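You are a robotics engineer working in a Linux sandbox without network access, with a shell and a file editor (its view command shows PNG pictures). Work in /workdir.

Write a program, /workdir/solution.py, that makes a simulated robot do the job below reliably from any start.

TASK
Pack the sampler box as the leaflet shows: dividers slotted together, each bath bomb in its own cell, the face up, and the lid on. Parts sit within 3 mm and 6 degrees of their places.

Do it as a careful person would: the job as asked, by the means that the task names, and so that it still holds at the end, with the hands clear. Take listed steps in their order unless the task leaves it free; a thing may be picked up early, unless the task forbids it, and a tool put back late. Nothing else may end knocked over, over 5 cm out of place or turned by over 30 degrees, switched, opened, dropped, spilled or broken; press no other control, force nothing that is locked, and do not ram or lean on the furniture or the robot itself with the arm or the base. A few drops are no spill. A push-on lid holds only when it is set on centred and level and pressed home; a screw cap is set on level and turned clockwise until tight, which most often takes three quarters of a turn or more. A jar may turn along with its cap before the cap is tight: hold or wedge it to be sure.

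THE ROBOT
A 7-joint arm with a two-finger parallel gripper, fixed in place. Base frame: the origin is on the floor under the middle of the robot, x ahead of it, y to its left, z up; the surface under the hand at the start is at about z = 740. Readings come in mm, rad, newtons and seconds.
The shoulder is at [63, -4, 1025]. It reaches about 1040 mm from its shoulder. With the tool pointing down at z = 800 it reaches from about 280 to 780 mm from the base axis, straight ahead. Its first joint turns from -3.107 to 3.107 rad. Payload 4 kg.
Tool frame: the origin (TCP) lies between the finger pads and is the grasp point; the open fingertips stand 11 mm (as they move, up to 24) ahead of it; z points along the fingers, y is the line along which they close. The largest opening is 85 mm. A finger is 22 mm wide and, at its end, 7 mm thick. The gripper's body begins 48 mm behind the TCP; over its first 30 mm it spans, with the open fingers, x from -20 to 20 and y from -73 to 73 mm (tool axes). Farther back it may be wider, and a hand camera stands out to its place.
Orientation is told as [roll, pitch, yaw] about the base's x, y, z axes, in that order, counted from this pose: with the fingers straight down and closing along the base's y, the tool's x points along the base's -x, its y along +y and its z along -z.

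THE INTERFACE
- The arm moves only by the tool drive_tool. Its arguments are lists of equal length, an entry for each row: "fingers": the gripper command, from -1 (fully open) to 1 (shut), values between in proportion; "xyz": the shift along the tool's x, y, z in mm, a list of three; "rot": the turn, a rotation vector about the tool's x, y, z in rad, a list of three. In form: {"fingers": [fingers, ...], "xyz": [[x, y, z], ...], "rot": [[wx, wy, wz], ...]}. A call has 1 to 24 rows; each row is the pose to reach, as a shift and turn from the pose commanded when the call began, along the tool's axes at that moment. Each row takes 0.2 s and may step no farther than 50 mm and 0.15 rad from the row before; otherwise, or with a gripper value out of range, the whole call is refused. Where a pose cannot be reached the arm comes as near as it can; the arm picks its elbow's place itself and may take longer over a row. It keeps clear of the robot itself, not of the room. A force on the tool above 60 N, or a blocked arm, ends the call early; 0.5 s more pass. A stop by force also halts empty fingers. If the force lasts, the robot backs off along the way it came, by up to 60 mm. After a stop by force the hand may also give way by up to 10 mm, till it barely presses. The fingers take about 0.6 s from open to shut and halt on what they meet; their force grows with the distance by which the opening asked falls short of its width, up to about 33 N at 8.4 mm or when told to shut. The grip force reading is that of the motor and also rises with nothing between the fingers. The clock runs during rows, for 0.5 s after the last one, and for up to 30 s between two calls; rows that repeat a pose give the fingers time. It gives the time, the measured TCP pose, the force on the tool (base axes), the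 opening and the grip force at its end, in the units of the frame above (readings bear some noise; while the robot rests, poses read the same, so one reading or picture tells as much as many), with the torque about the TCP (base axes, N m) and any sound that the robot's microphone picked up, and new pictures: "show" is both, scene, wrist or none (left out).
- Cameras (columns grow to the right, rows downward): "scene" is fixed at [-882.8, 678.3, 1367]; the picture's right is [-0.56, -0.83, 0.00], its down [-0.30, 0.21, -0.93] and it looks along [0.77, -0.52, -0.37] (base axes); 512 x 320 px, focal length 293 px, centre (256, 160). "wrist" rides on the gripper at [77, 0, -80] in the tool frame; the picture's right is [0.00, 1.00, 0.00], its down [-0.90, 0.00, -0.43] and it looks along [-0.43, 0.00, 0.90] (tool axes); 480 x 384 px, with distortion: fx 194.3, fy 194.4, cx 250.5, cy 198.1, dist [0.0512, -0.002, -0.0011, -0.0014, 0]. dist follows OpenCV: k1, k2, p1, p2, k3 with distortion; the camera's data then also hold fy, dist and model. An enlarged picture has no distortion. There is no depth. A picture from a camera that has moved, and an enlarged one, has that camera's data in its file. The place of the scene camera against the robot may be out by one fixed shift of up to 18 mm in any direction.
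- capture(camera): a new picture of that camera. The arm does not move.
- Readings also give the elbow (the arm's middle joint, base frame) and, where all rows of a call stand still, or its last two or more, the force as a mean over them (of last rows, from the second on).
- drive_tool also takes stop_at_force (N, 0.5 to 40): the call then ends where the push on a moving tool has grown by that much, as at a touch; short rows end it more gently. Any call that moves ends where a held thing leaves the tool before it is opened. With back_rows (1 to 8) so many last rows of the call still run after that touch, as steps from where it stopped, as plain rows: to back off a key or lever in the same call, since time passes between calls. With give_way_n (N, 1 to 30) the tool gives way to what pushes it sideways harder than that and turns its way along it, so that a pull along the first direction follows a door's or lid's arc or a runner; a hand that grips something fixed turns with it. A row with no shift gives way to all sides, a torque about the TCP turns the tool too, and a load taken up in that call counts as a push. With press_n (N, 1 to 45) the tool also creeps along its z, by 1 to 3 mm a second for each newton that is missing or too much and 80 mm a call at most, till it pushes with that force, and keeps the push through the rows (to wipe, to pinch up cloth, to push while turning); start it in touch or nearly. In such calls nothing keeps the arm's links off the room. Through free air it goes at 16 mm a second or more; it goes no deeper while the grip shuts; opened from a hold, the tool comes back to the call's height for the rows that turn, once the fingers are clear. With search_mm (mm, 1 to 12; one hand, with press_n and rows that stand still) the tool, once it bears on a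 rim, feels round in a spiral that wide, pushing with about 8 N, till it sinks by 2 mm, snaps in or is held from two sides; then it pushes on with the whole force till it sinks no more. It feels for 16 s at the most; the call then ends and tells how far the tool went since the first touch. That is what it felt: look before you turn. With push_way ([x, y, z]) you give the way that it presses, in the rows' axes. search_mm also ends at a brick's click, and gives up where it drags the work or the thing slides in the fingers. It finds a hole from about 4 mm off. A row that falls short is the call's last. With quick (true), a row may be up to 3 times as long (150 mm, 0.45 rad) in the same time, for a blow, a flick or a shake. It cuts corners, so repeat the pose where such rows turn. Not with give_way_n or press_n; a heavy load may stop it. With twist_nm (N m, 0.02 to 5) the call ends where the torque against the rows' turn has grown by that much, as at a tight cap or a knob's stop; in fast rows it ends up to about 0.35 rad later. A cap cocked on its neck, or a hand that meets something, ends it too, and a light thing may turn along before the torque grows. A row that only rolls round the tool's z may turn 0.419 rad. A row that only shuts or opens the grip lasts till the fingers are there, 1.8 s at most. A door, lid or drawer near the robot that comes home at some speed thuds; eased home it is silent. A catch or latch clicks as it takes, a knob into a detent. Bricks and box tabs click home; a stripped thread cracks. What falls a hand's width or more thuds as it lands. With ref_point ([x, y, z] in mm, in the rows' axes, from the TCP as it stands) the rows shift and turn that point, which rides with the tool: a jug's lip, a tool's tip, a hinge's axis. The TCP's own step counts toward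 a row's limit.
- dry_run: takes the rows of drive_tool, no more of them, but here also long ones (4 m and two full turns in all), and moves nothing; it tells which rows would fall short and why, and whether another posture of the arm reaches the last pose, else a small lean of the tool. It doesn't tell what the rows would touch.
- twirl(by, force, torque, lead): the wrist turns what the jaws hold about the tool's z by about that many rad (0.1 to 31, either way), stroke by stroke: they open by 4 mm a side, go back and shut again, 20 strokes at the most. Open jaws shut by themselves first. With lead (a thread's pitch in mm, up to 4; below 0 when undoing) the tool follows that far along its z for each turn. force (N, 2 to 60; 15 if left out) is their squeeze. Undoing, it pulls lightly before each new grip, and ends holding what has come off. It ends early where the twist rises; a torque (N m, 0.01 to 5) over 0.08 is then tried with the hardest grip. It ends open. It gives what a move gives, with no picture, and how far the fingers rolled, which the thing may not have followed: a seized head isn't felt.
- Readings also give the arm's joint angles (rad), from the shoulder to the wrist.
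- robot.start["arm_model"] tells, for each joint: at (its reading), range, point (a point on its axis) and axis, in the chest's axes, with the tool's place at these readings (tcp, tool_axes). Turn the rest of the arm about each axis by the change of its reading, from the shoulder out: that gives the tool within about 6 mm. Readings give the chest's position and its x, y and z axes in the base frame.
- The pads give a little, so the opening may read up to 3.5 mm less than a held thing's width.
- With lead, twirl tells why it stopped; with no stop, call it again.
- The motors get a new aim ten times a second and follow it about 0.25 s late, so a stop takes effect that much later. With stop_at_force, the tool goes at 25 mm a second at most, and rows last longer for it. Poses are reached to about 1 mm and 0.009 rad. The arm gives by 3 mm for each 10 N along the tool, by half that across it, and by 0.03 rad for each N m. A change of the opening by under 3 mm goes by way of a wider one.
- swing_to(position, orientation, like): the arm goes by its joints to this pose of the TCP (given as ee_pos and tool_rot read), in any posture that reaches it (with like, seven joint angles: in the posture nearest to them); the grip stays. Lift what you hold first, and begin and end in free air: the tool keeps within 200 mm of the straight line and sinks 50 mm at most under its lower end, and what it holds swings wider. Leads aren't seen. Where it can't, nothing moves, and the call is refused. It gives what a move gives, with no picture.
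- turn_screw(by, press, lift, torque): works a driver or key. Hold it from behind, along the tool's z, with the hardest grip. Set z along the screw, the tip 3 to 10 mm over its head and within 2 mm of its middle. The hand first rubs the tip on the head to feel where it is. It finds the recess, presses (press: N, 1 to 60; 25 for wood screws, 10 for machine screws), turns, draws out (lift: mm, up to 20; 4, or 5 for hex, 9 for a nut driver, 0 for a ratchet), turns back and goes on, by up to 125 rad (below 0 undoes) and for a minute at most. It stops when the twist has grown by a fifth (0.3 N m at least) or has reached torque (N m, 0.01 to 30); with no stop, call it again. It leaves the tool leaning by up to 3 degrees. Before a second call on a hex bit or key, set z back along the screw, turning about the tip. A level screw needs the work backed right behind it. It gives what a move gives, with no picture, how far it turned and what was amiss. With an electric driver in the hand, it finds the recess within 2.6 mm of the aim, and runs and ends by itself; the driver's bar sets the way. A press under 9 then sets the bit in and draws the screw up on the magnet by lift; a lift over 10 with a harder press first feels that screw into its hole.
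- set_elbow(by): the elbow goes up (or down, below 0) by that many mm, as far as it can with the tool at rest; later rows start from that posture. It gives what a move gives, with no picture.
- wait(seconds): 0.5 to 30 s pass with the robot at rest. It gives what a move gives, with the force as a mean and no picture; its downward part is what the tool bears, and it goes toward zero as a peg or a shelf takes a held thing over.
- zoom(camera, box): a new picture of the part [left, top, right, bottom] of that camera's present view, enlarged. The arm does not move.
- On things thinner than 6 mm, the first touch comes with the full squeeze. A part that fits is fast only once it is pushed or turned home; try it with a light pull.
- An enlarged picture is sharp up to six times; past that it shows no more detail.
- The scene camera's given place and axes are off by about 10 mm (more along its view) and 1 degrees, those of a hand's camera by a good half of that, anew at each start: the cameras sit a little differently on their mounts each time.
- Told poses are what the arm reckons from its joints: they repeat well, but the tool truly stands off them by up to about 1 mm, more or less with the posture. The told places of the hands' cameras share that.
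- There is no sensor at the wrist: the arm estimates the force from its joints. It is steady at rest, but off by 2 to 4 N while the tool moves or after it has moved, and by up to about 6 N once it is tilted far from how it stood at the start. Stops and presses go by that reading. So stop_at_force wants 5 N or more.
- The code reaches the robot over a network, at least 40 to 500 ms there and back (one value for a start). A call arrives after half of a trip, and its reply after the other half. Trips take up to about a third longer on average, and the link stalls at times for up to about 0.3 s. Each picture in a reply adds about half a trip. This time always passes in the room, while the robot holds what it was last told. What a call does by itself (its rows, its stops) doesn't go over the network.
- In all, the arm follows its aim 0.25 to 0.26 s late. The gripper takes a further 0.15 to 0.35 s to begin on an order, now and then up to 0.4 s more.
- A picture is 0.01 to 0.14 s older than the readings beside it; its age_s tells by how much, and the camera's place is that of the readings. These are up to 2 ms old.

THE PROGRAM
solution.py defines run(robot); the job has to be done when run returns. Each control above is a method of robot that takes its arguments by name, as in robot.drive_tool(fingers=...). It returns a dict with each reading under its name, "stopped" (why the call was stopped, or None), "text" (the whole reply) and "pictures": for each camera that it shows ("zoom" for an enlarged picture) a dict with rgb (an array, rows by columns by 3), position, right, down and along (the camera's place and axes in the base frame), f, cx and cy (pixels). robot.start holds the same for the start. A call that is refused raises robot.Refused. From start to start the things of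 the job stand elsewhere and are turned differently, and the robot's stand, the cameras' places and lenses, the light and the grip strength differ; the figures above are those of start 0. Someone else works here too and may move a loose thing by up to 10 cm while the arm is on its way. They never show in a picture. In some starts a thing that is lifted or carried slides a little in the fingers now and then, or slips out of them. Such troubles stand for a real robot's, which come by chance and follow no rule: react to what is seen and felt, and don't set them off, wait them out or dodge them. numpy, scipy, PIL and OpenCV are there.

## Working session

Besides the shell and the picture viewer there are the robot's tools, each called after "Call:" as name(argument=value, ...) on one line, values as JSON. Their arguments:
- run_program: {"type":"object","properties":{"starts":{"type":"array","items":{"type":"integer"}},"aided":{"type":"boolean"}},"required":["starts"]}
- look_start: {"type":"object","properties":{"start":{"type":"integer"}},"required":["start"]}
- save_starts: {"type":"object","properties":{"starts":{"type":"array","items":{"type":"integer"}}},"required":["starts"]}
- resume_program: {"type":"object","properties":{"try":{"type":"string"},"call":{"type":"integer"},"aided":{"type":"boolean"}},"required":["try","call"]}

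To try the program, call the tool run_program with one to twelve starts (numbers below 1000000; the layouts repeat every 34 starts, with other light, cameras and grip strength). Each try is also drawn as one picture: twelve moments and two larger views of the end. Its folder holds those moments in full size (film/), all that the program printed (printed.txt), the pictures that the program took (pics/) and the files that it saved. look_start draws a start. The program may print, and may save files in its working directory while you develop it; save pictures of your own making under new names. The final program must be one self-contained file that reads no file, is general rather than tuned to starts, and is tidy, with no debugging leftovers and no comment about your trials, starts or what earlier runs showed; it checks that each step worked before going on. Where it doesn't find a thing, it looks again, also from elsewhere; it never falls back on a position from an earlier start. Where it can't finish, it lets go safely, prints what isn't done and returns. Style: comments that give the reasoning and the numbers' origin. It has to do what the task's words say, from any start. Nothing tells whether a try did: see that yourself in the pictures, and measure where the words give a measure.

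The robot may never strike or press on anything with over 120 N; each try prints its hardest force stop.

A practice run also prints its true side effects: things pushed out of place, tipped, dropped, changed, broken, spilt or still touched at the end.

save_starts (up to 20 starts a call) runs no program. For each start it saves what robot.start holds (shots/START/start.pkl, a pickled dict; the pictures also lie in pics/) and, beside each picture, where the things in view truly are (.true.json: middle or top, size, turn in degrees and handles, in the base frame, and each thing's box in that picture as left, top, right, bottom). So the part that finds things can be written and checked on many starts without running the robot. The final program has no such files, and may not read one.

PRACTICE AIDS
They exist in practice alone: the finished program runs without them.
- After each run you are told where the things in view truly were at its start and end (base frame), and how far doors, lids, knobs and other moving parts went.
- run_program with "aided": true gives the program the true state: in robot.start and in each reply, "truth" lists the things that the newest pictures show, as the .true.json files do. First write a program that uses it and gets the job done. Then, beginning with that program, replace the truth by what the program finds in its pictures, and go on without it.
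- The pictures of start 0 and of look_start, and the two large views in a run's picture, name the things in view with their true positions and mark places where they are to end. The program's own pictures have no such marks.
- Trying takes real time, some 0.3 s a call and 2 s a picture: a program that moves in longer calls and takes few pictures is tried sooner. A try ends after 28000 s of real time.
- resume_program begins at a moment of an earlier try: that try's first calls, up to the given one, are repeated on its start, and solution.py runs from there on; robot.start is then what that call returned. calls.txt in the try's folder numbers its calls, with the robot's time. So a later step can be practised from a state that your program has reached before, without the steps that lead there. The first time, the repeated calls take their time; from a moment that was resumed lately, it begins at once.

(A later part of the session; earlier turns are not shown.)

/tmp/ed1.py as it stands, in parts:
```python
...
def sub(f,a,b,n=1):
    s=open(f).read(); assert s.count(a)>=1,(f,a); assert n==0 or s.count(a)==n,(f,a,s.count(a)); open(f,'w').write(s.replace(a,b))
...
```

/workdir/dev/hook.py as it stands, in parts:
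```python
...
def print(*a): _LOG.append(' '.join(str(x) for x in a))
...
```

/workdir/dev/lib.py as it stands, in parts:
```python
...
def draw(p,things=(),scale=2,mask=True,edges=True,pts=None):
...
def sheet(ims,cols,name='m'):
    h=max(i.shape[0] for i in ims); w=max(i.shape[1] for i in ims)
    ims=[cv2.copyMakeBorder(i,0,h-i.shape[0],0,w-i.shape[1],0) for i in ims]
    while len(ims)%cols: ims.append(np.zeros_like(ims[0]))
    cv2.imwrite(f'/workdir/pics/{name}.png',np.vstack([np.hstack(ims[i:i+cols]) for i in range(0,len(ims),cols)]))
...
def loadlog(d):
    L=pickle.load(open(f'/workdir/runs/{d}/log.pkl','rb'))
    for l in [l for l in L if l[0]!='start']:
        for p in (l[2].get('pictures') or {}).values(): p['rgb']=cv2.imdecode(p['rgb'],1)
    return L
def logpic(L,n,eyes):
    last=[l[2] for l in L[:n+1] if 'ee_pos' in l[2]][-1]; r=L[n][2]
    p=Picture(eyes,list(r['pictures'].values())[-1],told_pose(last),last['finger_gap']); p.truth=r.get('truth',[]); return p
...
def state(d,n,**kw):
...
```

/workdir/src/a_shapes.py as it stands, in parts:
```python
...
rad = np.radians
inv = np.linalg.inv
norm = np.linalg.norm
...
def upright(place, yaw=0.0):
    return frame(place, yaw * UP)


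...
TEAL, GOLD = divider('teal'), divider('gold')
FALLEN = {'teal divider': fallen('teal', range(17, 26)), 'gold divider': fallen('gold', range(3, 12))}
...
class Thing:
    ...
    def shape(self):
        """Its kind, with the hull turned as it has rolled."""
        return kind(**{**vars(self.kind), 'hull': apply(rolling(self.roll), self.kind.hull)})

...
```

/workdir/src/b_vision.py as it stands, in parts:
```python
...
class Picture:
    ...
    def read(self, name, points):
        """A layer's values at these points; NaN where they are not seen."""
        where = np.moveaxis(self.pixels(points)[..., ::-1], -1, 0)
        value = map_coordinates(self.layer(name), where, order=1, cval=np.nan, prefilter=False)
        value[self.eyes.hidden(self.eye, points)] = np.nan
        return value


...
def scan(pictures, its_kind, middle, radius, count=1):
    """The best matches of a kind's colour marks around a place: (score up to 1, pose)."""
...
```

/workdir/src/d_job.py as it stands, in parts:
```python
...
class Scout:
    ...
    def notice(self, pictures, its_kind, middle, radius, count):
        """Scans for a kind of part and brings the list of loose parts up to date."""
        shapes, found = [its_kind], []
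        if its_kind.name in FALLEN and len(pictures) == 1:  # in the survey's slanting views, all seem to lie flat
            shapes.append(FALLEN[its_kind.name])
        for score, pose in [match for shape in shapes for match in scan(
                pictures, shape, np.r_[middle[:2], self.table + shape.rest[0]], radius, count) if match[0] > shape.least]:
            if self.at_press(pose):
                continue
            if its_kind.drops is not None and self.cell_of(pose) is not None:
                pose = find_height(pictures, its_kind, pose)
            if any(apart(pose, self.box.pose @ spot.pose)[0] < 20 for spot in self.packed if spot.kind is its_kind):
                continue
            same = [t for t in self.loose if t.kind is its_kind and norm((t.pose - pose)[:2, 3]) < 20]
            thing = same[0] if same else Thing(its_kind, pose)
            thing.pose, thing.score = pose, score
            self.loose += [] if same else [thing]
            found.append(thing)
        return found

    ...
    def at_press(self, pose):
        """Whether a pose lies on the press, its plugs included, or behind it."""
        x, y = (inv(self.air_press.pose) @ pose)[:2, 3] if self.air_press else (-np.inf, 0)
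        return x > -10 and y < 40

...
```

```bash
cd /workdir; cat src/b_vision.py
```

```text
# ---------------------------------------------------------------- pictures

class Eyes:
    """What all pictures share: the camera's true seat, the table's colour, the leaflet."""

    def __init__(self):
        self.mount = np.eye(4)   # true camera in the frame of the told one
        self.neutral = np.zeros(2, np.float32)
        self.sheet = None        # pose of the leaflet's sheet, which hides things

    def hidden(self, eye, points):
        """Whether the sheet stands between the eye and the points."""
        if self.sheet is None:
            return np.zeros(np.broadcast(eye, points).shape[:-1], bool)
        to_sheet = inv(self.sheet)
        a, b = apply(to_sheet, eye), apply(to_sheet, points)
        share = a[..., 2:] / (a[..., 2:] - b[..., 2:] + 1e-9)
        hit = a + share * (b - a)
        return ((a[..., 2] * b[..., 2] < 0) & (abs(hit[..., 0]) < SHEET_SIZE[0] / 2)
                & (hit[..., 1] > -10) & (hit[..., 1] < SHEET_SIZE[1]))


def camera_pose(data):
    pose = frame(data['position'])
    u, _, v = np.linalg.svd(np.array([data['right'], data['down'], data['along']]).T)
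    pose[:3, :3] = u @ v  # the told axes are rounded
    return pose


def to_pixels(data, local):
    """Points in the camera's axes to (column, row); OpenCV's lens model."""
    depth = np.maximum(local[..., 2], 1e-3)
    x, y = np.clip(local[..., 0] / depth, -3, 3), np.clip(local[..., 1] / depth, -3, 3)
    if 'dist' in data:
        k1, k2, p1, p2, k3 = data['dist']
        r2 = np.minimum(x * x + y * y, 4)  # the polynomial turns back far outside the picture
        k = 1 + r2 * (k1 + r2 * (k2 + r2 * k3))
        x, y = (x * k + 2 * p1 * x * y + p2 * (r2 + 2 * x * x),
                y * k + 2 * p2 * x * y + p1 * (r2 + 2 * y * y))
    return np.stack([data['cx'] + data['f'] * x, data['cy'] + data.get('fy', data['f']) * y], -1)


class Picture:
    """A wrist picture that can be read at points in space."""

    def __init__(self, eyes, data, hand, gap):
        self.eyes, self.data, self.hand, self.gap = eyes, data, hand, gap
        self.told = camera_pose(data)
        # A light blur takes out the grain; the 8 keeps dark pixels from seeming coloured.
        rgb = cv2.GaussianBlur(data['rgb'].astype(np.float32), (0, 0), 0.6 * max(1, data['f'] / 300))
        self.light = rgb.mean(2) / np.percentile(rgb.mean(2), 80)
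        self.chroma = np.log((rgb[..., [0, 2]] + 8) / (rgb[..., 1:2] + 8))
        self.layers = {}

    @property
    def camera(self):
        return self.told @ self.eyes.mount

    @property
    def eye(self):
        return self.camera[:3, 3]

    def pixels(self, points):
        # The told centre counts from the picture's corner, array indices from a pixel's middle.
        return to_pixels(self.data, apply(inv(self.camera), points)) - 0.5

    def fingers(self):
        """Mask of the pixels that the fingers cover."""
        mask = np.zeros(self.light.shape, np.uint8)
        around = unit(grid([-1, 1], [-1, 1], [-1, 1])) * 1.5
        for side in (1, -1):
            balls = finger_balls(self.gap, side)
            for group in (balls[:6], balls[6:9], balls[8:]):
                shell = (group[:, None, :3] + group[:, None, 3:] * around).reshape(-1, 3)
                corners = np.round(self.pixels(apply(self.hand, shell))).astype(np.int32)
                cv2.fillConvexPoly(mask, cv2.convexHull(corners), 1)
        return mask > 0

    def erase(self, corners):
        """Takes the colour out of a convex body, so that it is not taken for something else."""
        hull = cv2.convexHull(np.round(self.pixels(corners)).astype(np.int32))
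        mask = cv2.fillConvexPoly(np.zeros(self.light.shape, np.uint8), hull, 1)
        self.chroma[mask > 0] = self.eyes.neutral
        self.layers = {}

    def layer(self, name):
        """Brightness, darkness, or how much of a colour each pixel has (1 is usual); NaN on the fingers."""
        if name not in self.layers:
            if name == 'light':
                value = self.light.copy()
            elif name == 'dark':  # the press's plate has 0.3 to 0.4 of the table's brightness
                value = np.clip((0.65 - self.light) / 0.2, 0, 1)
            else:
                hue, usual, most = COLOURS[name]
                c, s = np.cos(rad(hue)), np.sin(rad(hue))
                chroma = self.chroma - self.eyes.neutral
                # Nothing is left 34 degrees off the hue; neighbouring hues are 36 or more apart.
                strength = chroma @ [c, s] - 1.5 * abs(chroma @ [-s, c])
                value = np.maximum(np.minimum(strength / usual, (most - norm(chroma, axis=-1)) / 0.05), 0)
            value[self.fingers()] = np.nan
            self.layers[name] = value
        return self.layers[name]

    def read(self, name, points):
        """A layer's values at these points; NaN where they are not seen."""
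        where = np.moveaxis(self.pixels(points)[..., ::-1], -1, 0)
        value = map_coordinates(self.layer(name), where, order=1, cval=np.nan, prefilter=False)
        value[self.eyes.hidden(self.eye, points)] = np.nan
        return value


SCAN_STEP = 3.0  # as wide as a divider, so that none falls between the grid's lines


def top_view(pictures, layer, xy, z):
    """A layer mapped onto a level plane; steep and near views count most."""
    points = np.dstack([xy, np.full(xy.shape[:2], z)])
    total, weights = 0.0, 1e-12
    for picture in pictures:
        value = np.minimum(picture.read(layer, points), 1)
        weight = np.isfinite(value) * (100 / norm(points - picture.eye, axis=-1)) ** 6
        total, weights = total + weight * np.nan_to_num(value), weights + weight
    view = (total / weights).astype(np.float32)
    return 0.8 * view + 0.2 * cv2.GaussianBlur(view, (0, 0), 2)  # so that a match peaks in its middle


def scan(pictures, its_kind, middle, radius, count=1):
    """The best matches of a kind's colour marks around a place: (score up to 1, pose)."""
    n = int(radius / SCAN_STEP)
    pad = int(max(norm(points[:, :2], axis=1).max() for _, points, _ in its_kind.marks) / SCAN_STEP) + 1
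    axis = np.arange(-n - pad, n + pad + 1) * SCAN_STEP
    xy = np.stack(np.meshgrid(middle[0] + axis, middle[1] + axis, indexing='ij'), -1)
    views = {key: top_view(pictures, key[0], xy, middle[2] + key[1])
             for key in {(layer, z) for layer, points, _ in its_kind.marks for z in points[:, 2]}}
    best = np.full((2 * n + 1, 2 * n + 1), -1, np.float32)
    best_yaw = np.zeros_like(best)
    for yaw in its_kind.yaws:
        score = np.zeros_like(best)
        for layer, points, weight in its_kind.marks:
            cells = np.round(apply(upright((0, 0, 0), yaw), points) / SCAN_STEP).astype(int) + pad
            for (i, j, _), z in zip(cells, points[:, 2]):
                score += weight / len(points) * views[layer, z][i:i + 2 * n + 1, j:j + 2 * n + 1]
        best_yaw[score > best] = yaw
        best = np.maximum(best, score)
    xy, found = xy[pad:-pad, pad:-pad], []
    for _ in range(count):
        at = np.unravel_index(best.argmax(), best.shape)
        pose = upright((*xy[at], middle[2]), float(best_yaw[at]))
        found.append((float(best[at]), pose))
        # No second match inside this one: blank its body and 22 mm around it.
        half = abs(its_kind.hull).max(0)[:2] if its_kind.hull is not None else np.zeros(2)
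        local = (xy - pose[:2, 3]) @ pose[:2, :2]
        best[(abs(local) < half * [1.5, 1] + 18).all(-1)] = -1
    return found


def outline(picture, corners):
    """Samples on a convex body's outline: points, outward normals and tangents."""
    order = cv2.convexHull(picture.pixels(corners).astype(np.float32), returnPoints=False)[:, 0]
    points, tangents = [], []
    for a, b in zip(corners[order], corners[np.roll(order, -1)]):
        count = int(norm(b - a) / 6) + 1
        points += [a + (b - a) * (k + 0.5) / count for k in range(count)]
        tangents += [unit(b - a)] * count
    points, tangents = np.array(points), np.array(tangents)
    normals = unit(np.cross(points - picture.eye, tangents))
    normals *= np.sign(((points - corners.mean(0)) * normals).sum(1))[:, None]
    return points, normals, tangents


def find_edges(picture, its_kind, pose, reach):
    """Looks for a kind's edges within reach of where the pose puts them.

    Each edge found spans a plane with the eye.  Gives the model's points (its own
    frame), the normals of those planes, the edges' contrast, and how many were in view.
    """
    groups = [(layer, apply(pose, points), way @ pose[:3, :3].T, along @ pose[:3, :3].T)
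              for layer, points, way, along in its_kind.edges]
    if its_kind.hull is not None:
        groups.append((its_kind.colour, *outline(picture, apply(pose, its_kind.hull))))
    # Edges are as soft as the pixels are large, or about 1 mm at the best.
    soft = max(1.0, 1.2 * norm(pose[:3, 3] - picture.eye) / picture.data['f'])
    step = soft / 4
    offsets = np.arange(-int(reach / step) - 4, int(reach / step) + 5) * step
    found, in_view = [], 0
    for layer, points, ways, tangents in groups:
        line = points[:, None] + offsets[:, None] * ways[:, None]
        profile = np.mean([picture.read(layer, line + t * tangents[:, None]) for t in (-0.8, 0, 0.8)], 0)
        seen = np.isfinite(profile).all(1)
        in_view += seen.sum()
        fall = -gaussian_filter1d(np.nan_to_num(profile), 1.6, order=1, mode='nearest') * 4
        peak = fall[:, 3:-3].argmax(1) + 3
        left, top, right = (fall[np.arange(len(peak)), peak + k] for k in (-1, 0, 1))
        good = seen & (top > np.maximum(left, right)) & (top > (0.02 if layer == 'light' else 0.05))
        exact = offsets[peak] + step * (left - right) / (2 * (left - 2 * top + right) - 1e-9)
        planes = unit(np.cross(points + exact[:, None] * ways - picture.eye, tangents))
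        contrast = np.minimum(top / (0.12 if layer == 'light' else 0.25), 1)
        found.append(np.c_[apply(inv(pose), points), planes, contrast][good])
    found = np.vstack(found)
    return found[:, :3], found[:, 3:6], found[:, 6], in_view


def fit(pictures, its_kind, pose, doubt, reaches=(6, 4, 2.5, 1.5, 1.5), axes=None):
    """Refines a pose on the edges in the pictures.

    doubt: how far the pose may be out along and about its own axes, or the given ones.
    Also gives the share of the edge samples in view that lie on the result, in the
    worst picture.
    """
    first, share = pose, 0.0
    turn = np.eye(6) if axes is None else np.kron(np.eye(2), axes.T @ pose[:3, :3])
    stiff = turn.T / np.square(doubt) @ turn
    for reach in reaches:
        edges = [find_edges(picture, its_kind, pose, reach) for picture in pictures]
        points, planes, contrast = (np.concatenate([e[k] for e in edges]) for k in range(3))
        eyes = np.vstack([np.tile(p.eye, (len(e[0]), 1)) for p, e in zip(pictures, edges)])
        if len(points) < 8:
            return first, 0.0
        for _ in range(5):
            miss = ((apply(pose, points) - eyes) * planes).sum(1)
            local = planes @ pose[:3, :3]
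            slope = np.c_[local, np.cross(points, local)]
            # Edges are good to about 0.5 mm; those far off belong to something else.
            weight = contrast / (1 + (miss / (reach / 3)) ** 2) ** 2 / 0.5 ** 2
            moved = inv(first) @ pose
            drift = np.r_[moved[:3, 3], Rotation.from_matrix(moved[:3, :3]).as_rotvec()]
            change = -np.linalg.solve(slope.T * weight @ slope + stiff,
                                      slope.T @ (weight * miss) + stiff @ drift)
            pose = pose @ frame(change[:3], change[3:])
        hits = np.split(abs(miss) < 1.0, np.cumsum([len(e[0]) for e in edges])[:-1])
        share = min(hit.sum() / max(e[3], 12) for hit, e in zip(hits, edges))
    return pose, share


def turn_face(picture, pose):
    """The face's pose, turned so that its lenses lie where the gold is missing; None if they don't show."""
    poses = [upright(pose[:3, 3], yaw) for yaw in every(1)]
    gold = np.nan_to_num(picture.read('gold', np.array([apply(p, LENSES) for p in poses])), nan=1)
    gold = gaussian_filter1d(np.minimum(gold, 1).mean(1), 3, mode='wrap')
    return poses[gold.argmin()] if np.ptp(gold) > 0.25 else None


def fit_fallen(picture, its_kind, pose):
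    """The pose of a divider that has fallen over, and the fit's share.  Its length tells how high it lies."""
    ray, middle = picture.eye - pose[:3, 3], frame(DIVIDER / 2 * UP)
    starts = [shifted(pose, ray * height / ray[2]) @ frame(turn=(roll, 0, 0)) @ inv(middle)
              for height, roll in grid([-10, 0, 15, 30], rad([70, 110]))]
    pose, share = max((fit([picture], its_kind, start, (10, 10, 10, 0.3, 0.05, 0.05), (7, 4, 2.5, 1.5, 1.5))
                       for start in starts), key=lambda result: result[1])
    # The slots tell which edge is the upper one.
    poses = pose, pose @ middle @ frame(turn=(np.pi, 0, 0)) @ inv(middle)
    slots = np.array([apply(p, FALLEN[its_kind.name].slots) for p in poses])
    return poses[np.nan_to_num(picture.read(its_kind.colour, slots), nan=1).sum(1).argmin()], share


def find_belt(picture, middle):
    """The clearest crease that runs across a round bath bomb: its depth (percent) and its axis.

    The belt meets the ball in a dark hairline, 2.5 beside the middle.  Upright, that
    line hugs the outline and is not counted.  The marbling shows least in the
    strongest of the three colours.
    """
    scale = picture.data['f'] / norm(middle - picture.eye)
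    light = 100 * np.log(picture.data['rgb'].max(2).astype(np.float32) + 8)
    picture.layers['crease'] = np.clip(cv2.GaussianBlur(light, (0, 0), 0.45 * scale)
                                       - cv2.GaussianBlur(light, (0, 0), 0.2 * scale), -1.2, 1.2)
    turns = Rotation.from_euler('ZY', grid(every(2), rad(np.arange(44, 137, 2)))).as_matrix()
    best = np.zeros(len(turns))
    for beside in (1.75, 2.5, 3.25):  # the middle itself is only known to about 0.7
        points = ring(19.3, beside, 64) @ turns.transpose(0, 2, 1)
        facing = points @ unit(picture.eye - middle) > 0.6 * 19.3
        depth = np.zeros(facing.shape)
        depth[facing] = np.nan_to_num(picture.read('crease', points[facing] + middle))
        best = np.maximum(best, depth.sum(1) / np.maximum(facing.sum(1), 16))
    return best.max(), turns[best.argmax(), :, 2]


# Points on a round bath bomb's top, from its middle, down to 60 degrees from its pole.
CAP = np.vstack([ring(19 * np.sin(a), 19 * np.cos(a), int(44 * np.sin(a))) for a in rad(np.arange(6, 61, 7))])


def marbling(picture, colour, middle, turns):
    """For each turn of a round bath bomb, the colour's strength on its cap; NaN where that faces away."""
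    hue = rad(COLOURS[colour][0])
    picture.layers['marbling'] = picture.chroma @ [np.cos(hue), np.sin(hue)]
    points = CAP @ turns.transpose(0, 2, 1)
    return np.where(points @ unit(picture.eye - middle) > 0.4 * 19, picture.read('marbling', points + middle), np.nan)


def find_top(picture, colour, middle, known):
    """Where a top's known marbling shows best: the correlation, and the axis.

    Rolled by over 55 degrees, less than half of the cap shows, and so little matches by chance.
    """
    rolls = rad(grid(range(-54, 55, 6), range(-54, 55, 6), [0]))
    rolls = Rotation.from_rotvec(rolls[norm(rolls, axis=1) < rad(55)]).as_matrix()
    turns = (rolls[:, None] @ Rotation.from_rotvec(every(5)[:, None] * UP).as_matrix()).reshape(-1, 3, 3)
    pair = np.array(np.broadcast_arrays(marbling(picture, colour, middle, turns), known))
    both = np.isfinite(pair).all(0)
    pair = np.where(both, pair, 0)
    a, b = both * (pair - pair.sum(2, keepdims=True) / np.maximum(both.sum(1, keepdims=True), 1))
    match = (a * b).sum(1) / (norm(a, axis=1) * norm(b, axis=1) + 1e-9) * (both.mean(1) > 0.4)
    return match.max(), turns[match.argmax(), :, 2]
```

```bash
cd /workdir; cat src/c_arm.py
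```

```text
# ---------------------------------------------------------------- the arm

def told_pose(reply):
    pose = frame(reply['ee_pos'])
    pose[:3, :3] = Rotation.from_euler('xyz', reply['tool_rot']).as_matrix() * [-1, 1, -1]
    return pose


class Arm:
    """Straight moves, the grip and the wrist camera; and which poses the arm can take."""

    def __init__(self, robot, eyes):
        self.robot, self.eyes = robot, eyes
        self.reply = start = robot.start
        self.asked = 85.0      # the opening last asked for
        self.carrying = False  # whether something should be in the fingers
        self.lens = start['pictures']['wrist']
        self.seat = inv(self.pose) @ camera_pose(self.lens)
        chest = frame(start['chest position'])
        chest[:3, :3] = np.transpose(start['chest axes'])
        model = start['arm_model']
        joints = apply(chest, np.array(model['point'] + [model['tcp']]))
        self.shoulder = np.r_[joints[0, :2], joints[1, 2]]
        self.upper, self.fore, self.hand = norm(np.diff(joints[[1, 3, 5, 7]], axis=0), axis=1)

    @property
    def pose(self):
        return told_pose(self.reply)

    @property
    def gap(self):
        return self.reply['finger_gap']

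    @property
    def slipped(self):
        return 'left the tool' in (self.reply.get('stopped') or '')

    @property
    def holding(self):
        """Whether something keeps the fingers from closing as asked."""
        return self.gap > self.asked + 1.5 and not self.slipped

    @property
    def wound_up(self):
        """Whether joints 1 and 3 have turned far against each other, or the wrist has flipped."""
        return abs(self.reply['joint angles'][2]) > 1.0 or self.reply['joint angles'][5] < 0

    def azimuth(self, place):
        return np.arctan2(place[..., 1] - self.shoulder[1], place[..., 0] - self.shoulder[0])

    def posture(self, poses):
        """With the elbow up: the margin to the arm's limits (mm or so), and the forearm's spheres."""
        along = poses[:, :3, 2]
        wrist = poses[:, :3, 3] - self.hand * along
        span = norm(wrist - self.shoulder, axis=1, keepdims=True)
        way = (wrist - self.shoulder) / span
        foot = (self.upper ** 2 - self.fore ** 2 + span ** 2) / (2 * span)
        rise = np.sqrt(np.maximum(self.upper ** 2 - foot ** 2, 0))
        elbow = self.shoulder + foot * way + rise * unit(UP - way * way[:, 2:])
        forearm = unit(wrist - elbow)
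        bend = np.arccos(np.clip((forearm * along).sum(1), -1, 1))
        hinge = np.cross(forearm, along)
        twist = np.arctan2((hinge * poses[:, :3, 0]).sum(1), -(hinge * poses[:, :3, 1]).sum(1))
        heading = wrap(yaw_of(poses) - self.azimuth(poses[:, :3, 3]))
        twist = heading + wrap(twist - heading)  # counted the way round that line() takes
        ahead = ((elbow - self.shoulder) * unit(way * [1, 1, 0])).sum(1)
        # Keep off the stretched and the folded elbow, the plumb upper arm, the straight wrist and the
        # last two joints' stops (2.04 and 3.05 rad); the factors make the angles comparable with mm.
        margin = np.min([self.upper + self.fore - 7 - span[:, 0], span[:, 0] - 290, ahead - 40,
                         200 * (bend - 0.25), 200 * (1.9 - bend), 40 * (2.9 - abs(twist))], 0)
        return margin, wrist[:, None] + np.array([0, 0.3, 0.6, 1])[:, None] * (elbow - wrist)[:, None]

    def line(self, a, b, step, turn):
        """Poses from a (left out) to b.  The heading never passes the last joint's stop."""
        rows = []
        for pose in (a, b):
            angles = Rotation.from_matrix(pose[:3, :3] * [1, -1, -1]).as_euler('ZYX') * [1, -1, 1]
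            ahead = self.azimuth(pose[:3, 3])
            angles[0] = ahead + wrap(angles[0] - ahead)
            rows.append(np.r_[pose[:3, 3], angles])
        change = rows[1] - rows[0]
        count = int(max(norm(change[:3]) / step, abs(change[3:]).sum() / turn)) + 1
        return hand_poses(np.linspace(rows[0], rows[1], count + 1)[1:])

    def drive(self, steps, **options):
        """One call of drive_tool; the steps are poses in the tool's present frame."""
        self.reply = self.robot.drive_tool(
            fingers=[1 - self.asked / 42.5] * len(steps), xyz=steps[:, :3, 3].tolist(),
            rot=Rotation.from_matrix(steps[:, :3, :3]).as_rotvec().tolist(), **options)

    def move(self, *goals, step=40.0, touch=None):
        """Goes straight from goal to goal.  With touch (N), tells whether it met something."""
        corners = [self.pose, *goals]
        path = np.vstack([self.line(a, b, step, 0.13) for a, b in zip(corners, corners[1:])])
        path = np.vstack([path, path[-1:]])  # one row more, for the arm to settle
        for first in range(0, len(path), 24):
            part = path[first:first + 24]
            # Counting from the measured pose takes out the arm's standing error as well.
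            self.drive(inv(self.pose) @ part, **({'stop_at_force': touch} if touch else {}))
            if self.carrying and not self.holding:
                self.carrying = False
                raise Mishap('it slipped out of the fingers')
            if self.slipped:  # the robot tells late of a loss that the opening has shown already
                return self.move(*goals, step=step, touch=touch)
            if touch and (self.reply['stopped'] or self.short_of(part[-1])):
                return True
            if self.reply['stopped']:
                raise Bump('the hand was stopped: ' + self.reply['stopped'])
            rest = self.line(self.pose, part[-1], 3, 0.02)
            if self.short_of(part[-1]) and len(rest) < 12 and norm(self.reply['force']) < 10:
                # Rows count from the commanded pose, which a touch leaves beyond the measured one.
                self.drive(inv(self.pose) @ rest)
            if self.short_of(part[-1]):
                raise Short('the arm fell short of a pose')
        return False

    def short_of(self, goal):
        distance, angle = apart(self.pose, goal)
        return distance > 6 or angle > 0.05

    def drag(self, goal):
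        """A short move in touch with something.  The joints' friction swallows up to 2 mm: that is asked for anew."""
        for _ in range(3):
            path = self.line(self.pose, goal, 1.5, 0.05)
            self.drive(inv(self.pose) @ np.vstack([path, path[-1:], path[-1:]]))
            goal = shifted(goal, (self.pose[2, 3] - goal[2, 3]) * UP)  # without pressing ever harder
            distance, angle = apart(self.pose, goal)
            if self.reply['stopped'] or distance < 0.7 and angle < 0.015:
                break

    def step(self, *shifts):
        """Short shifts in the base's axes, counted from the commanded pose, which a push leaves unchanged."""
        self.drive(inv(self.pose) @ np.array([shifted(self.pose, shift) for shift in (*shifts, shifts[-1])]))

    def grip(self, opening):
        self.asked, self.carrying = float(np.clip(opening, 0, 85)), False
        self.drive(np.tile(np.eye(4), (4, 1, 1)))

    def swing(self, goal):
        """Goes by the joints into the plain elbow-up posture; for high, free air only."""
        angles = Rotation.from_matrix(goal[:3, :3] * [-1, 1, -1]).as_euler('xyz')
        like = [float(self.azimuth(goal[:3, 3])), 0.2, 0, 1.4, 0, 1.1, 0]
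        self.reply = self.robot.swing_to(position=goal[:3, 3].tolist(), orientation=angles.tolist(), like=like)

    def raise_elbow(self):
        """The elbow drifts sideways over many moves; posture() counts on its being up."""
        if abs(self.reply['joint angles'][2]) > 0.4:
            self.reply = self.robot.set_elbow(by=200)

    def look(self, points=None):
        """A wrist picture: the whole view, or enlarged to the part that holds the points."""
        if points is None:
            data = self.robot.capture(camera='wrist')['pictures']['wrist']
        else:
            pixels = to_pixels(self.lens, apply(inv(self.pose @ self.seat @ self.eyes.mount), points))
            size = np.array(self.lens['rgb'].shape[1::-1])
            half = size / 2 * np.clip(((np.ptp(pixels, axis=0) + 8) / size).max(), 0.2, 0.95)
            middle = np.clip((pixels.min(0) + pixels.max(0)) / 2, half, size - half)
            box = np.r_[middle - half, middle + half].round().astype(int).tolist()
            data = self.robot.zoom(camera='wrist', box=box)['pictures']['zoom']
        return Picture(self.eyes, data, self.pose, self.gap)


# ---------------------------------------------------------------- planning

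FOREARM = 55.0  # radius of the forearm and wrist, with some to spare
TRAVEL = 62.0   # lowest point of hand and load on the way: clear of the rim (46) and the bow (47)


class Space:
    """The room that the hand, at one opening and with its load, has among the things."""

    def __init__(self, arm, table, things, gap, load=None):
        self.arm, self.table = arm, table
        self.solids = [solid for thing in things for solid in thing.solids()]
        self.balls = hand_balls(gap)
        if load:
            balls = load.kind.balls
            self.balls = np.vstack([self.balls, np.c_[apply(load.pose, balls[:, :3]), balls[:, 3]]])

    def centres(self, poses):
        return self.balls[:, :3] @ poses[:, :3, :3].transpose(0, 2, 1) + poses[:, None, :3, 3]

    def gaps(self, poses):
        """For each pose: the margin to the arm's limits, then each sphere's distance from the nearest thing."""
        margin, forearm = self.arm.posture(poses)
        centres = np.concatenate([self.centres(poses), forearm], 1)
        nearest = centres[..., 2] - self.table
        for pose, half, rounding in self.solids:
            out = abs((centres - pose[:3, 3]) @ pose[:3, :3]) - half
            inside = np.minimum(out.max(-1), 0)
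            nearest = np.minimum(nearest, norm(np.maximum(out, 0), axis=-1) + inside - rounding)
        return np.c_[margin, nearest - np.r_[self.balls[:, 3], [FOREARM] * 4]]

    def cost(self, poses, shifts):
        """Grows as things come near the poses or their shifted copies; infinite at a touch."""
        gaps = np.min([self.gaps(shifted(poses, shift)) for shift in (0, *shifts)], 0)
        # The camera on the far side leaves the last joint the most freedom.
        twist = wrap(yaw_of(poses) - self.arm.azimuth(poses[:, :3, 3]))
        near = np.exp(-np.maximum(gaps, 0) / 5)
        return np.where(gaps.min(1) < -1, np.inf, 3 * near[:, 0] + 0.3 * near.sum(1) + 0.3 * twist ** 2)

    def raised(self, poses):
        lowest = (self.centres(poses)[..., 2] - self.balls[:, 3]).min(1)
        return shifted(poses, np.maximum(self.table + TRAVEL - lowest, 0)[:, None] * UP)

    def free(self, a, b):
        """Whether the line keeps 8 mm off everything, or as much as its ends do."""
        gaps = self.gaps(np.vstack([a[None], self.arm.line(a, b, 12, 0.08)]))
        wanted = np.minimum(np.r_[0, [8] * (gaps.shape[1] - 1)], min(gaps[0].min(), gaps[-1].min()) - 1)
        return bool((gaps >= wanted).all())

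    def route(self, a, b):
        """Corner poses that lead from a to b: up, across and down, or else by way of others."""
        high = self.raised(np.array([a, b]))
        if self.free(a, high[0]) and self.free(*high) and self.free(high[1], b):
            return [*high, b]
        random = np.random.default_rng(0)
        # Around the straight line, and around the way by a plain pose, where every joint is at ease.
        ahead = self.arm.azimuth(a[:3, 3] + b[:3, 3] - self.arm.shoulder)
        plain = hand_poses([*apply(upright(self.arm.shoulder, ahead), np.array([440, 0, -60])), ahead, 0.2, 0])[0]
        between = np.vstack([self.arm.line(p, q, 5, 0.02) for p, q in ((a, b), (a, plain), (plain, b))])
        vias = between[random.integers(len(between), size=360)]
        spread = random.uniform(0.2, 1, (len(vias), 1))
        vias = shifted(vias, spread * random.normal([0, 0, 50], [130, 130, 90], (len(vias), 3)))
        vias[:, :3, :3] = vias[:, :3, :3] @ Rotation.from_rotvec(
            spread * random.normal(0, 0.2, (len(vias), 3))).as_matrix()
        vias = self.raised(np.vstack([high, plain[None], vias]))
        vias = vias[self.gaps(vias).min(1) > 8]
        first = [via for via in vias if self.free(a, via)]
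        last = [via for via in vias if self.free(via, b)]

        def length(pair):
            return sum(np.dot(apart(p, q), [1, 200]) for p, q in zip((a, *pair), (*pair, b)))

        for pair in sorted(((p, q) for p in first for q in last), key=length)[:1500]:
            if self.free(*pair):
                return [*pair, b]
        raise Mishap('no free way was found for the hand')


def grips(its_kind, lean, hold=None):
    """Hand poses in a part's own frame, one for each heading."""
    poses = hand_poses(grid([0], [0], [0], its_kind.headings, lean[:1], lean[1:]))
    height, short = hold or its_kind.hold
    if not short:  # a leaning fingertip, 22 wide, dips its corner toward what is below
        height += 0.8 * 11 * abs(np.sin(lean[0]))
    return shifted(poses, height * UP - (short + tip_ahead(its_kind.width)) * poses[:, :3, 2])


def misfit(its_kind, turns):
    """The cost of a part's going in with these turns about its axis."""
    cost = np.where(abs(wrap(turns, its_kind.symmetry)) < 0.01, 0, its_kind.skew)
    # After half a turn the face still matches the box, but not the order of the leaflet's rows.
    return cost + 6 * (its_kind is FACE) * (abs(wrap(turns)) > 0.01)


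def into_cell(hands, cell, gap, rises, spare):
    """For each hand pose (box frame) and rise: the shift that fits the fingers into a cell, and their play.

    spare: how far the fingers may sink below a pose and still fit.
    """
    points = finger_edges(gap) @ hands[:, :3, :3].transpose(0, 2, 1) + hands[:, None, :3, 3]
    heights = points[:, None, :, 2] + rises[:, None] - spare
    room = np.empty((2, len(hands), len(rises), 2))
    for axis in (0, 1):
        for k, side in enumerate((-1, 1)):
            face, top = ((WALL, RIM) if cell[axis] == side
                         else ((side * cell[axis] + 0.5) * CELL - 1.5, FLOOR + DIVIDER))
            out = np.where(heights < top, side * points[:, None, :, axis], face - 20)
            room[k, :, :, axis] = face - out.max(2)
    play = room.sum(0)
    margin = np.minimum(play / 2, 0.6)
    shift = np.clip(0, margin - room[0], room[1] - margin)
    return np.dstack([shift, np.broadcast_to(rises, play.shape[:2])]), play.min(2)
```

```bash
cd /workdir; cat > /tmp/v1.py <<'E'
exec(open('/workdir/dev/lib.py').read())
ims=[]
for d,ns in (('056_start0',[160,173]),('056_start1',[56,80]),('056_start2',[48,65]),('056_start3',[108,162]),('056_start5',[46,74]),('056_start7',[45,65])):
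    L=loadlog(d); p=state(d,ns[0])
    for n in ns:
        pic=logpic(L,n,p.eyes); ims.append(draw(pic,scale=1,mask=False))
sheet(ims,4)
E
python3 /tmp/v1.py
```

```text
(no output)
```

View /workdir/pics/m.png

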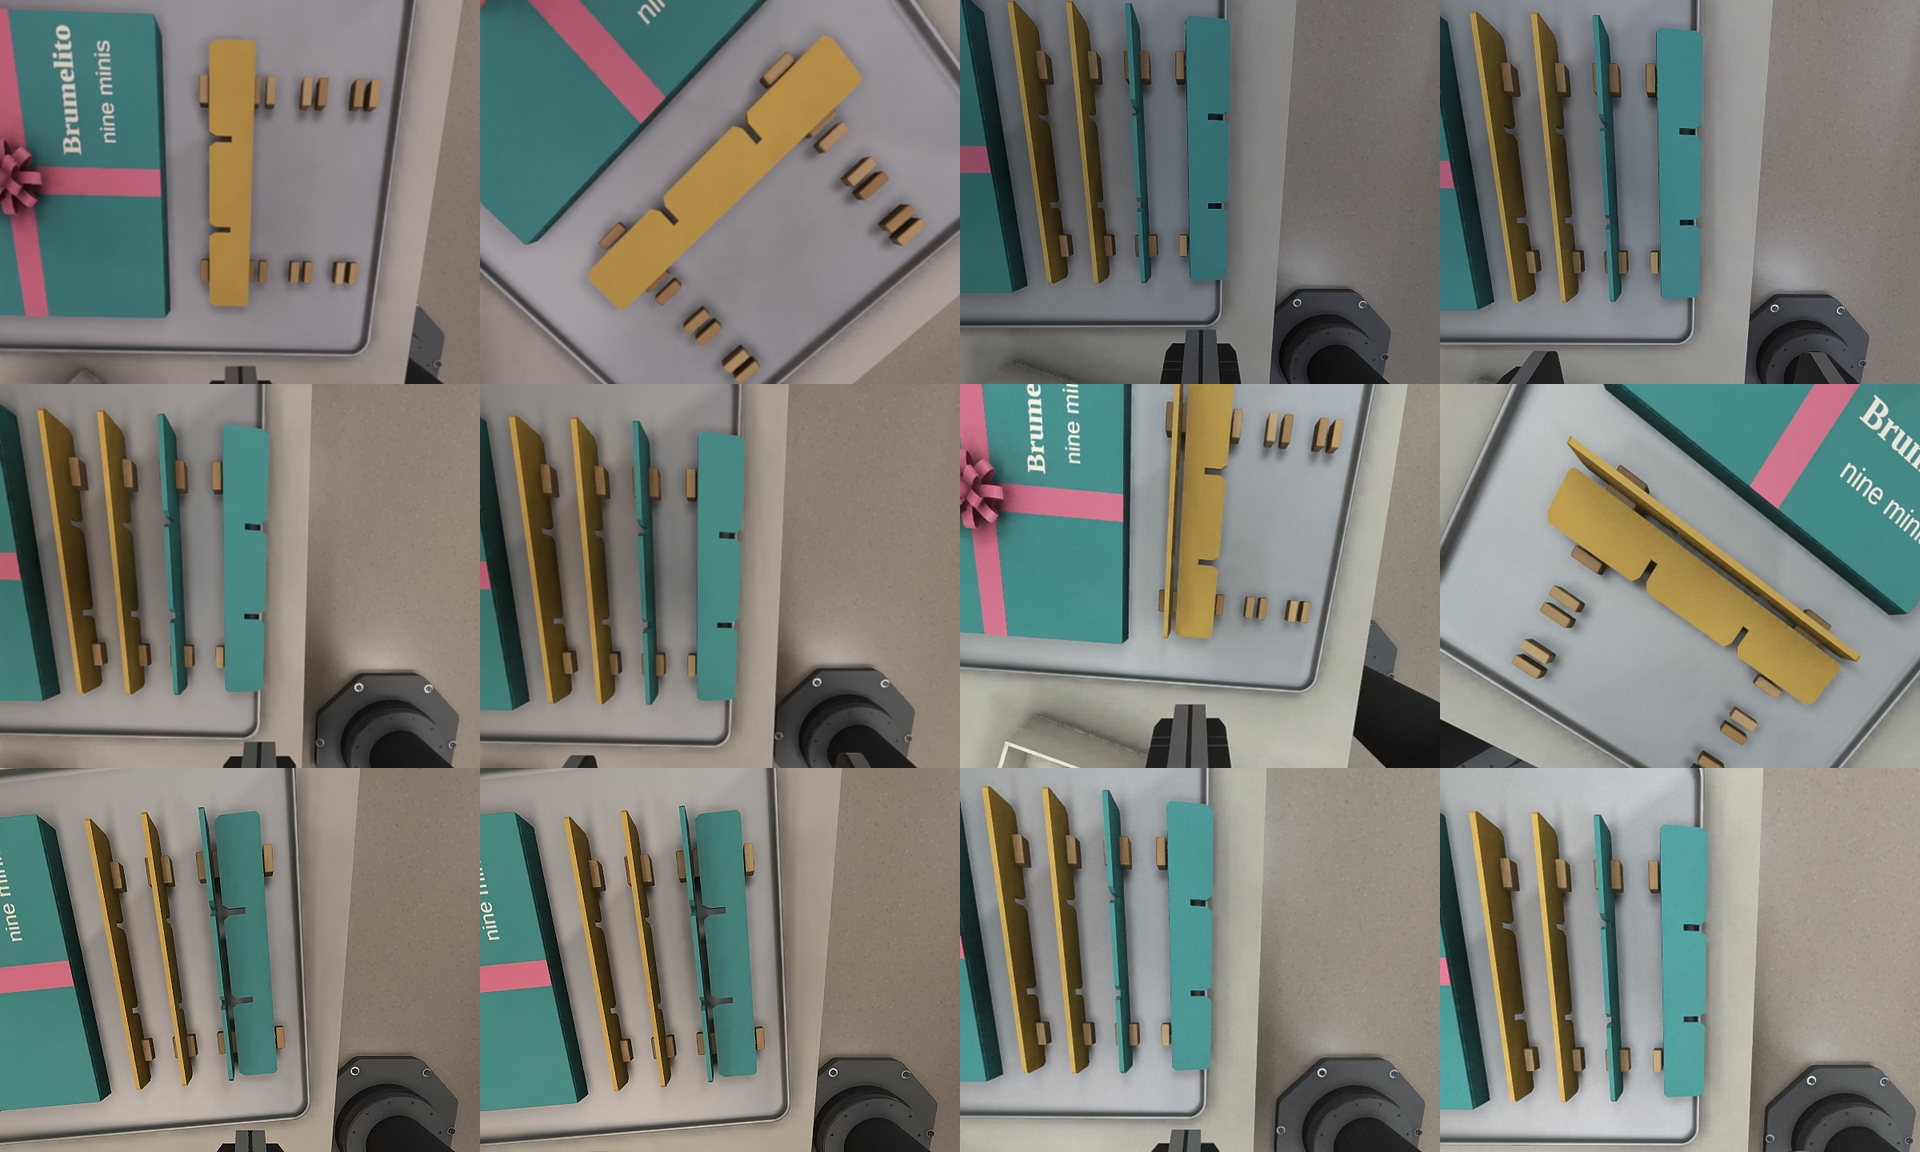

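```bash
cd /workdir; cat dev/ls.py; python3 dev/ls.py 056_start7 64 76; grep -v ' fit ' runs/056_start7/log.txt | tail -20; sed -n 95,185p src/a_shapes.py
```

```text
import sys,pickle,glob,numpy as np
d=sorted(glob.glob(f'/workdir/runs/{sys.argv[1]}*'))[0]; L=pickle.load(open(d+'/log.pkl','rb'))
for n in range(int(sys.argv[2]),min(int(sys.argv[3])+1,len(L))):
    name,kw,r=L[n]
    extra={k:v for k,v in kw.items() if k not in('fingers','xyz','rot')}
    print(n,name,len(kw.get('xyz',[])),'ask %.0f'%((1-kw['fingers'][-1])*42.5) if 'fingers' in kw else '',np.round(kw['xyz'][-1],1).tolist() if 'xyz' in kw else '',extra or '','|',r.get('clock'),r.get('ee_pos'),r.get('tool_rot'),'F',r.get('force'),'T',r.get('torque'),'gap',r.get('finger_gap'),r.get('grip_force'),(r.get('stopped') or '')[:40])
64 set_elbow 0   {'by': 200} | 136.9 [596.6, 48.4, 882.8] [0.002, 0.18, 2.356] F [-1.4, -2.8, -0.8] T [0.38, -0.34, -0.11] gap 85.1 0.0 
65 zoom 0   {'camera': 'wrist', 'box': [96, 12, 383, 241]} | None None None F None T None gap None None 
66 drive_tool 24 ask 0 [54.2, -1.4, 72.1]  | 143.7 [643.8, 2.3, 820.9] [-0.005, 0.03, -1.159] F [-0.3, -2.1, -0.2] T [0.27, 0.05, -0.03] gap 0.0 24.1 
67 drive_tool 5 ask 0 [-8.6, 3.9, 17.7]  | 145.4 [650.2, -3.7, 803.0] [0.0, -0.004, -0.796] F [-0.6, -1.9, 0.6] T [0.45, -0.32, -0.1] gap 0.0 23.8 
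68 set_elbow 0   {'by': 200} | 147.1 [650.6, -3.4, 803.7] [0.002, -0.005, -0.796] F [-0.5, -2.4, 0.5] T [0.48, 0.03, 0.1] gap 0.0 23.9 
69 drive_tool 19 ask 0 [0.1, -0.3, 33.8] {'stop_at_force': 6} | 150.7 [651.0, -4.0, 781.8] [0.0, -0.004, -0.796] F [-0.8, -2.7, 1.7] T [0.35, -0.18, 0.06] gap 0.0 22.4 stopped in row 14: the force on the tool
70 drive_tool 12 ask 0 [-0.0, 13.7, -0.0]  | 153.8 [660.8, 5.8, 781.9] [0.0, -0.004, -0.796] F [-1.5, -2.4, 0.6] T [0.48, -0.21, -0.01] gap 0.0 24.3 
71 drive_tool 4 ask 0 [-0.1, 0.0, -25.0]  | 155.2 [660.7, 5.2, 806.9] [0.0, -0.005, -0.796] F [0.4, -2.4, 0.0] T [0.45, -0.06, -0.11] gap 0.0 23.2 
72 drive_tool 24 ask 0 [79.0, -15.8, -78.7]  | 161.1 [593.6, 51.0, 885.0] [-0.003, 0.145, 2.717] F [-0.2, -2.6, -0.4] T [0.54, -0.04, -0.1] gap 0.0 24.1 
73 drive_tool 5 ask 0 [-8.8, -1.9, -9.2]  | 162.9 [585.5, 57.4, 893.0] [0.0, 0.179, 2.356] F [-0.9, -0.5, 0.3] T [0.34, -0.19, 0.03] gap 0.0 23.7 
74 set_elbow 0   {'by': 200} | 164.2 [585.8, 57.1, 893.2] [0.0, 0.179, 2.356] F [-0.2, -1.6, 1.1] T [0.33, -0.1, -0.01] gap 0.0 24.4 
75 zoom 0   {'camera': 'wrist', 'box': [97, 13, 384, 242]} | None None None F None T None gap None None 
76 drive_tool 2 ask 0 [-0.3, 0.6, 0.3]  | 165.8 [585.6, 57.1, 893.0] [0.0, 0.179, 2.356] F [-0.2, -1.6, 0.9] T [0.29, -0.11, 0.02] gap 0.0 23.6 
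bearings t=66 mount [ 8.7 -4.4 -9.2] box (608.5 346.2 740.6|10.1 t0.0) leaflet (805.2 494.7 740.5|-46.9 t0.0) [('lid', 0.92, 814, 161), ('face', 0.7, 343, 359), ('pink', 0.86, 244, 473), ('pink', 0.68, 244, 665), ('blue', 0.65, 319, 533), ('blue', 0.6, 415, 515), ('gree', 0.82, 487, 233), ('gree', 0.73, 376, 575), ('purp', 0.9, 472, 611), ('purp', 0.89, 325, 284), ('teal', 0.48, 679, 26), ('teal', 0.43, 655, 5), ('gold', 0.47, 727, 71), ('gold', 0.43, 700, 50)]
  [38] picked  teal divider (658 4 819 h-46 p-0 r0) gap 2.9 q3 0.09
DROPPED teal divider -1.3 [41]
teal divider: it slipped out of the fingers
FALLEN [45] 0.74 err [-6.8  7.2  5.2] z 755 yaw -45.6/-46.0 tilt 106/100
teal divider: it has fallen over where the hand finds no room
FALLEN [48] 0.74 err [-10.5  11.   -1.4] z 755 yaw -45.6/-46.0 tilt 76/100
teal divider: it has fallen over where the hand finds no room
FALLEN [65] 0.97 err [-0.3  0.6 -0.4] z 755 yaw -45.6/-46.0 tilt 103/100
      [69] stopped in row 14: the force on the tool changed by as much   [651.0, -4.0, 781.8] [-0.8, -2.7, 1.7] 0.0
DRAGGED [71]
FALLEN [75] 0.74 err [-10.4  11.1   0. ] z 755 yaw -45.6/-46.0 tilt 106/100
teal divider: it has fallen over where the hand finds no room






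calls 76 pictures 26 clock 165.8 cpu 19


def ring(radius, z, count):
    angle = np.arange(count) * 2 * np.pi / count
    return np.c_[radius * np.cos(angle), radius * np.sin(angle), np.full(count, float(z))]


def fourfold(points):
    return np.vstack([apply(upright((0, 0, 0), k * np.pi / 2), points) for k in range(4)])


def hand_poses(rows):
    """Tool poses from rows of x, y, z, heading, pitch, roll.

    With all angles zero the fingers point down and the camera is on the +x side.
    The heading turns the camera's side about the vertical; a positive pitch swings
    the fingers toward that side, which lifts the camera.
    """
    rows = np.atleast_2d(rows)
    poses = np.tile(np.eye(4), (len(rows), 1, 1))
    turn = Rotation.from_euler('ZYX', rows[:, 3:] * [1, -1, 1])
    poses[:, :3, :3] = turn.as_matrix() * [1, -1, -1]
    poses[:, :3, 3] = rows[:, :3]
    return poses


# ---------------------------------------------------------------- the kit
# Sizes were measured in close pictures.  A part's origin is the middle of its underside.

TABLE = 740.0           # from the robot's description; the calibration refines it
FLOOR, RIM = 4.0, 46.0  # the box's floor and rim above the table
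CELL = 56.65            # from one dot on the box's floor to the next
WALL = 84.0             # from the box's middle to the inside of a wall
DIVIDER = 28.0          # a divider's height
LID_TOP, LID_SEAT = 20.5, 28.0  # lid's top face above its edge; that edge above the table

# The dots' colours by cell.  The box's x runs along the purple dots, as do its guides.
DOTS = {(-1, 1): 'pink', (0, 1): 'blue', (1, 1): 'green',
        (-1, 0): 'purple', (0, 0): 'gold', (1, 0): 'purple',
        (-1, -1): 'green', (0, -1): 'blue', (1, -1): 'pink'}

# Hue (degrees), usual and greatest strength of each colour in the plane of log(R/G) and
# log(B/G), counted from the table's own colour, so that light and colour cast drop out.
# The bath bombs are pastel: what is more vivid than they are is something else.
COLOURS = {'pink': (28, 0.22, 0.75), 'purple': (70, 0.25, 0.9), 'blue': (131, 0.3, 0.75),
           'green': (-148, 0.2, 0.75), 'teal': (176, 0.45, 9), 'gold': (-76, 0.45, 9)}


def block(centre, half, rounding=0.0):
    """An obstacle: a cuboid, grown all round by the rounding."""
    return frame(centre), np.array(half, float), rounding


def square_edges(layer, across, along, z, way):
    """Edge samples on a square's four sides; the layer falls outward (1) or inward (-1)."""
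    points = grid([across], along, [z])
    same = np.ones((len(points), 1))
    return layer, fourfold(points), fourfold(same * [way, 0, 0]), fourfold(same * [0, 1, 0])


def dot_edges(cell, colour):
    out = ring(1, 0, 12)
    return colour, 9.8 * out + [*np.multiply(cell, CELL), FLOOR], out, np.cross(UP, out)


def kind(name, **facts):
    """What is known of a kind of thing.

    marks     (colour, points, weight): where that colour shows (+) and where not (-)
    least     the score of those marks from which it counts as found
    rest      how high above the table it stands at first (pans: 4), and the doubt of that
    yaws      the turns to try when scanning for it
    hull      corners of its convex body, whose outline shows in its colour
    edges     further edges: (layer, points, way in which the layer falls, tangents)
    solids    its body as an obstacle;  balls: the same as spheres, when it is carried
    symmetry  the turn about its axis after which it fits its place again
    skew      the cost of going in at any other turn
    headings  the hand's headings to choose from;  leans: its (pitch, roll)
    hold      the height on its axis that the fingers aim at, and how far short they stop
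    width     the opening that is read when it is held; opening, squeeze, release: as asked
    play      how far it may move in the fingers, along and about the tool's axes
    lift      the height by which it is clear of what it stood in
    entry     the height above its place at which it is clear of the box
    drops     for a bath bomb, the heights above its place at which it may be let go
    dome      for a bath bomb, the sphere that its top is part of: height of the middle, radius
    spreads   the openings with which the fingertips may be set on that top to nudge it
    bite      how much deeper they go after the touch
    """
    return SimpleNamespace(**{'name': name, 'hull': None, 'edges': [], 'drops': None, 'skew': np.inf, **facts})
```

```bash
cd /workdir; cat /tmp/ed1.py; cat > /tmp/e2.py <<'E'
exec(open('/tmp/ed1.py').read())
E='/workdir/src/e_pack.py'
sub(D,'''        shapes, found = [its_kind], []
        if its_kind.name in FALLEN and len(pictures) == 1:  # in the survey's slanting views, all seem to lie flat
            shapes.append(FALLEN[its_kind.name])
        for score, pose in [match for shape in shapes for match in scan(
                pictures, shape, np.r_[middle[:2], self.table + shape.rest[0]], radius, count) if match[0] > shape.least]:
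            if self.at_press(pose):
                continue
''','@@@')
E
diff src/d_job.py src_v6/d_job.py; cp src_v6/d_job.py src/d_job.py
cat > /tmp/t1.py <<'E'
exec(open('/workdir/dev/lib.py').read())
for s in (0,1,2,3,5,6,7):
    d='056_start%d'%s; L=loadlog(d); p=state(d,60)
    for n,l in enumerate(L):
        if l[0] in('zoom','capture') and n>40:
            T=[t for t in l[2]['truth'] if t['name']=='card divider' and t['tilt']>45]
            if not T: continue
            t=T[0]; pic=logpic(L,n,p.eyes); c=np.array(t['centre'])
            if norm((pic.eye-c))>350: continue
            u=upright(c,rad(t['yaw']))
            out=[]
            for k in (TEAL,GOLD):
                for sc,pose in scan([pic],k,np.r_[c[:2],744],45,3):
                    o=(inv(u)@pose)[:2,3]
                    if sc>0.1: out.append('%s %.2f (%.0f %.0f)'%(k.colour,sc,*o))
            print(s,n,l[0],'d%.0f'%norm(pic.eye-c),out)
E
python3 /tmp/t1.py
```

```text
import re
def sub(f,a,b,n=1):
    s=open(f).read(); assert s.count(a)>=1,(f,a); assert n==0 or s.count(a)==n,(f,a,s.count(a)); open(f,'w').write(s.replace(a,b))
A,B,C,D=['/workdir/src/%s.py'%x for x in ('a_shapes','b_vision','c_arm','d_job')]
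164,169c164,166
<         shapes, found = [its_kind], []
<         if its_kind.name in FALLEN and len(pictures) == 1:  # in the survey's slanting views, all seem to lie flat
<             shapes.append(FALLEN[its_kind.name])
<         for score, pose in [match for shape in shapes for match in scan(
<                 pictures, shape, np.r_[middle[:2], self.table + shape.rest[0]], radius, count) if match[0] > shape.least]:
<             if self.at_press(pose):
---
>         found = []
>         for score, pose in scan(pictures, its_kind, np.r_[middle[:2], self.table + its_kind.rest[0]], radius, count):
>             if score < its_kind.least or self.at_press(pose):Traceback (most recent call last):
  File "/tmp/t1.py", line 3, in <module>
    d='056_start%d'%s; L=loadlog(d); p=state(d,60)
                                       ~~~~~^^^^^^
  File "<string>", line 43, in state
ValueError: max() iterable argument is empty
```

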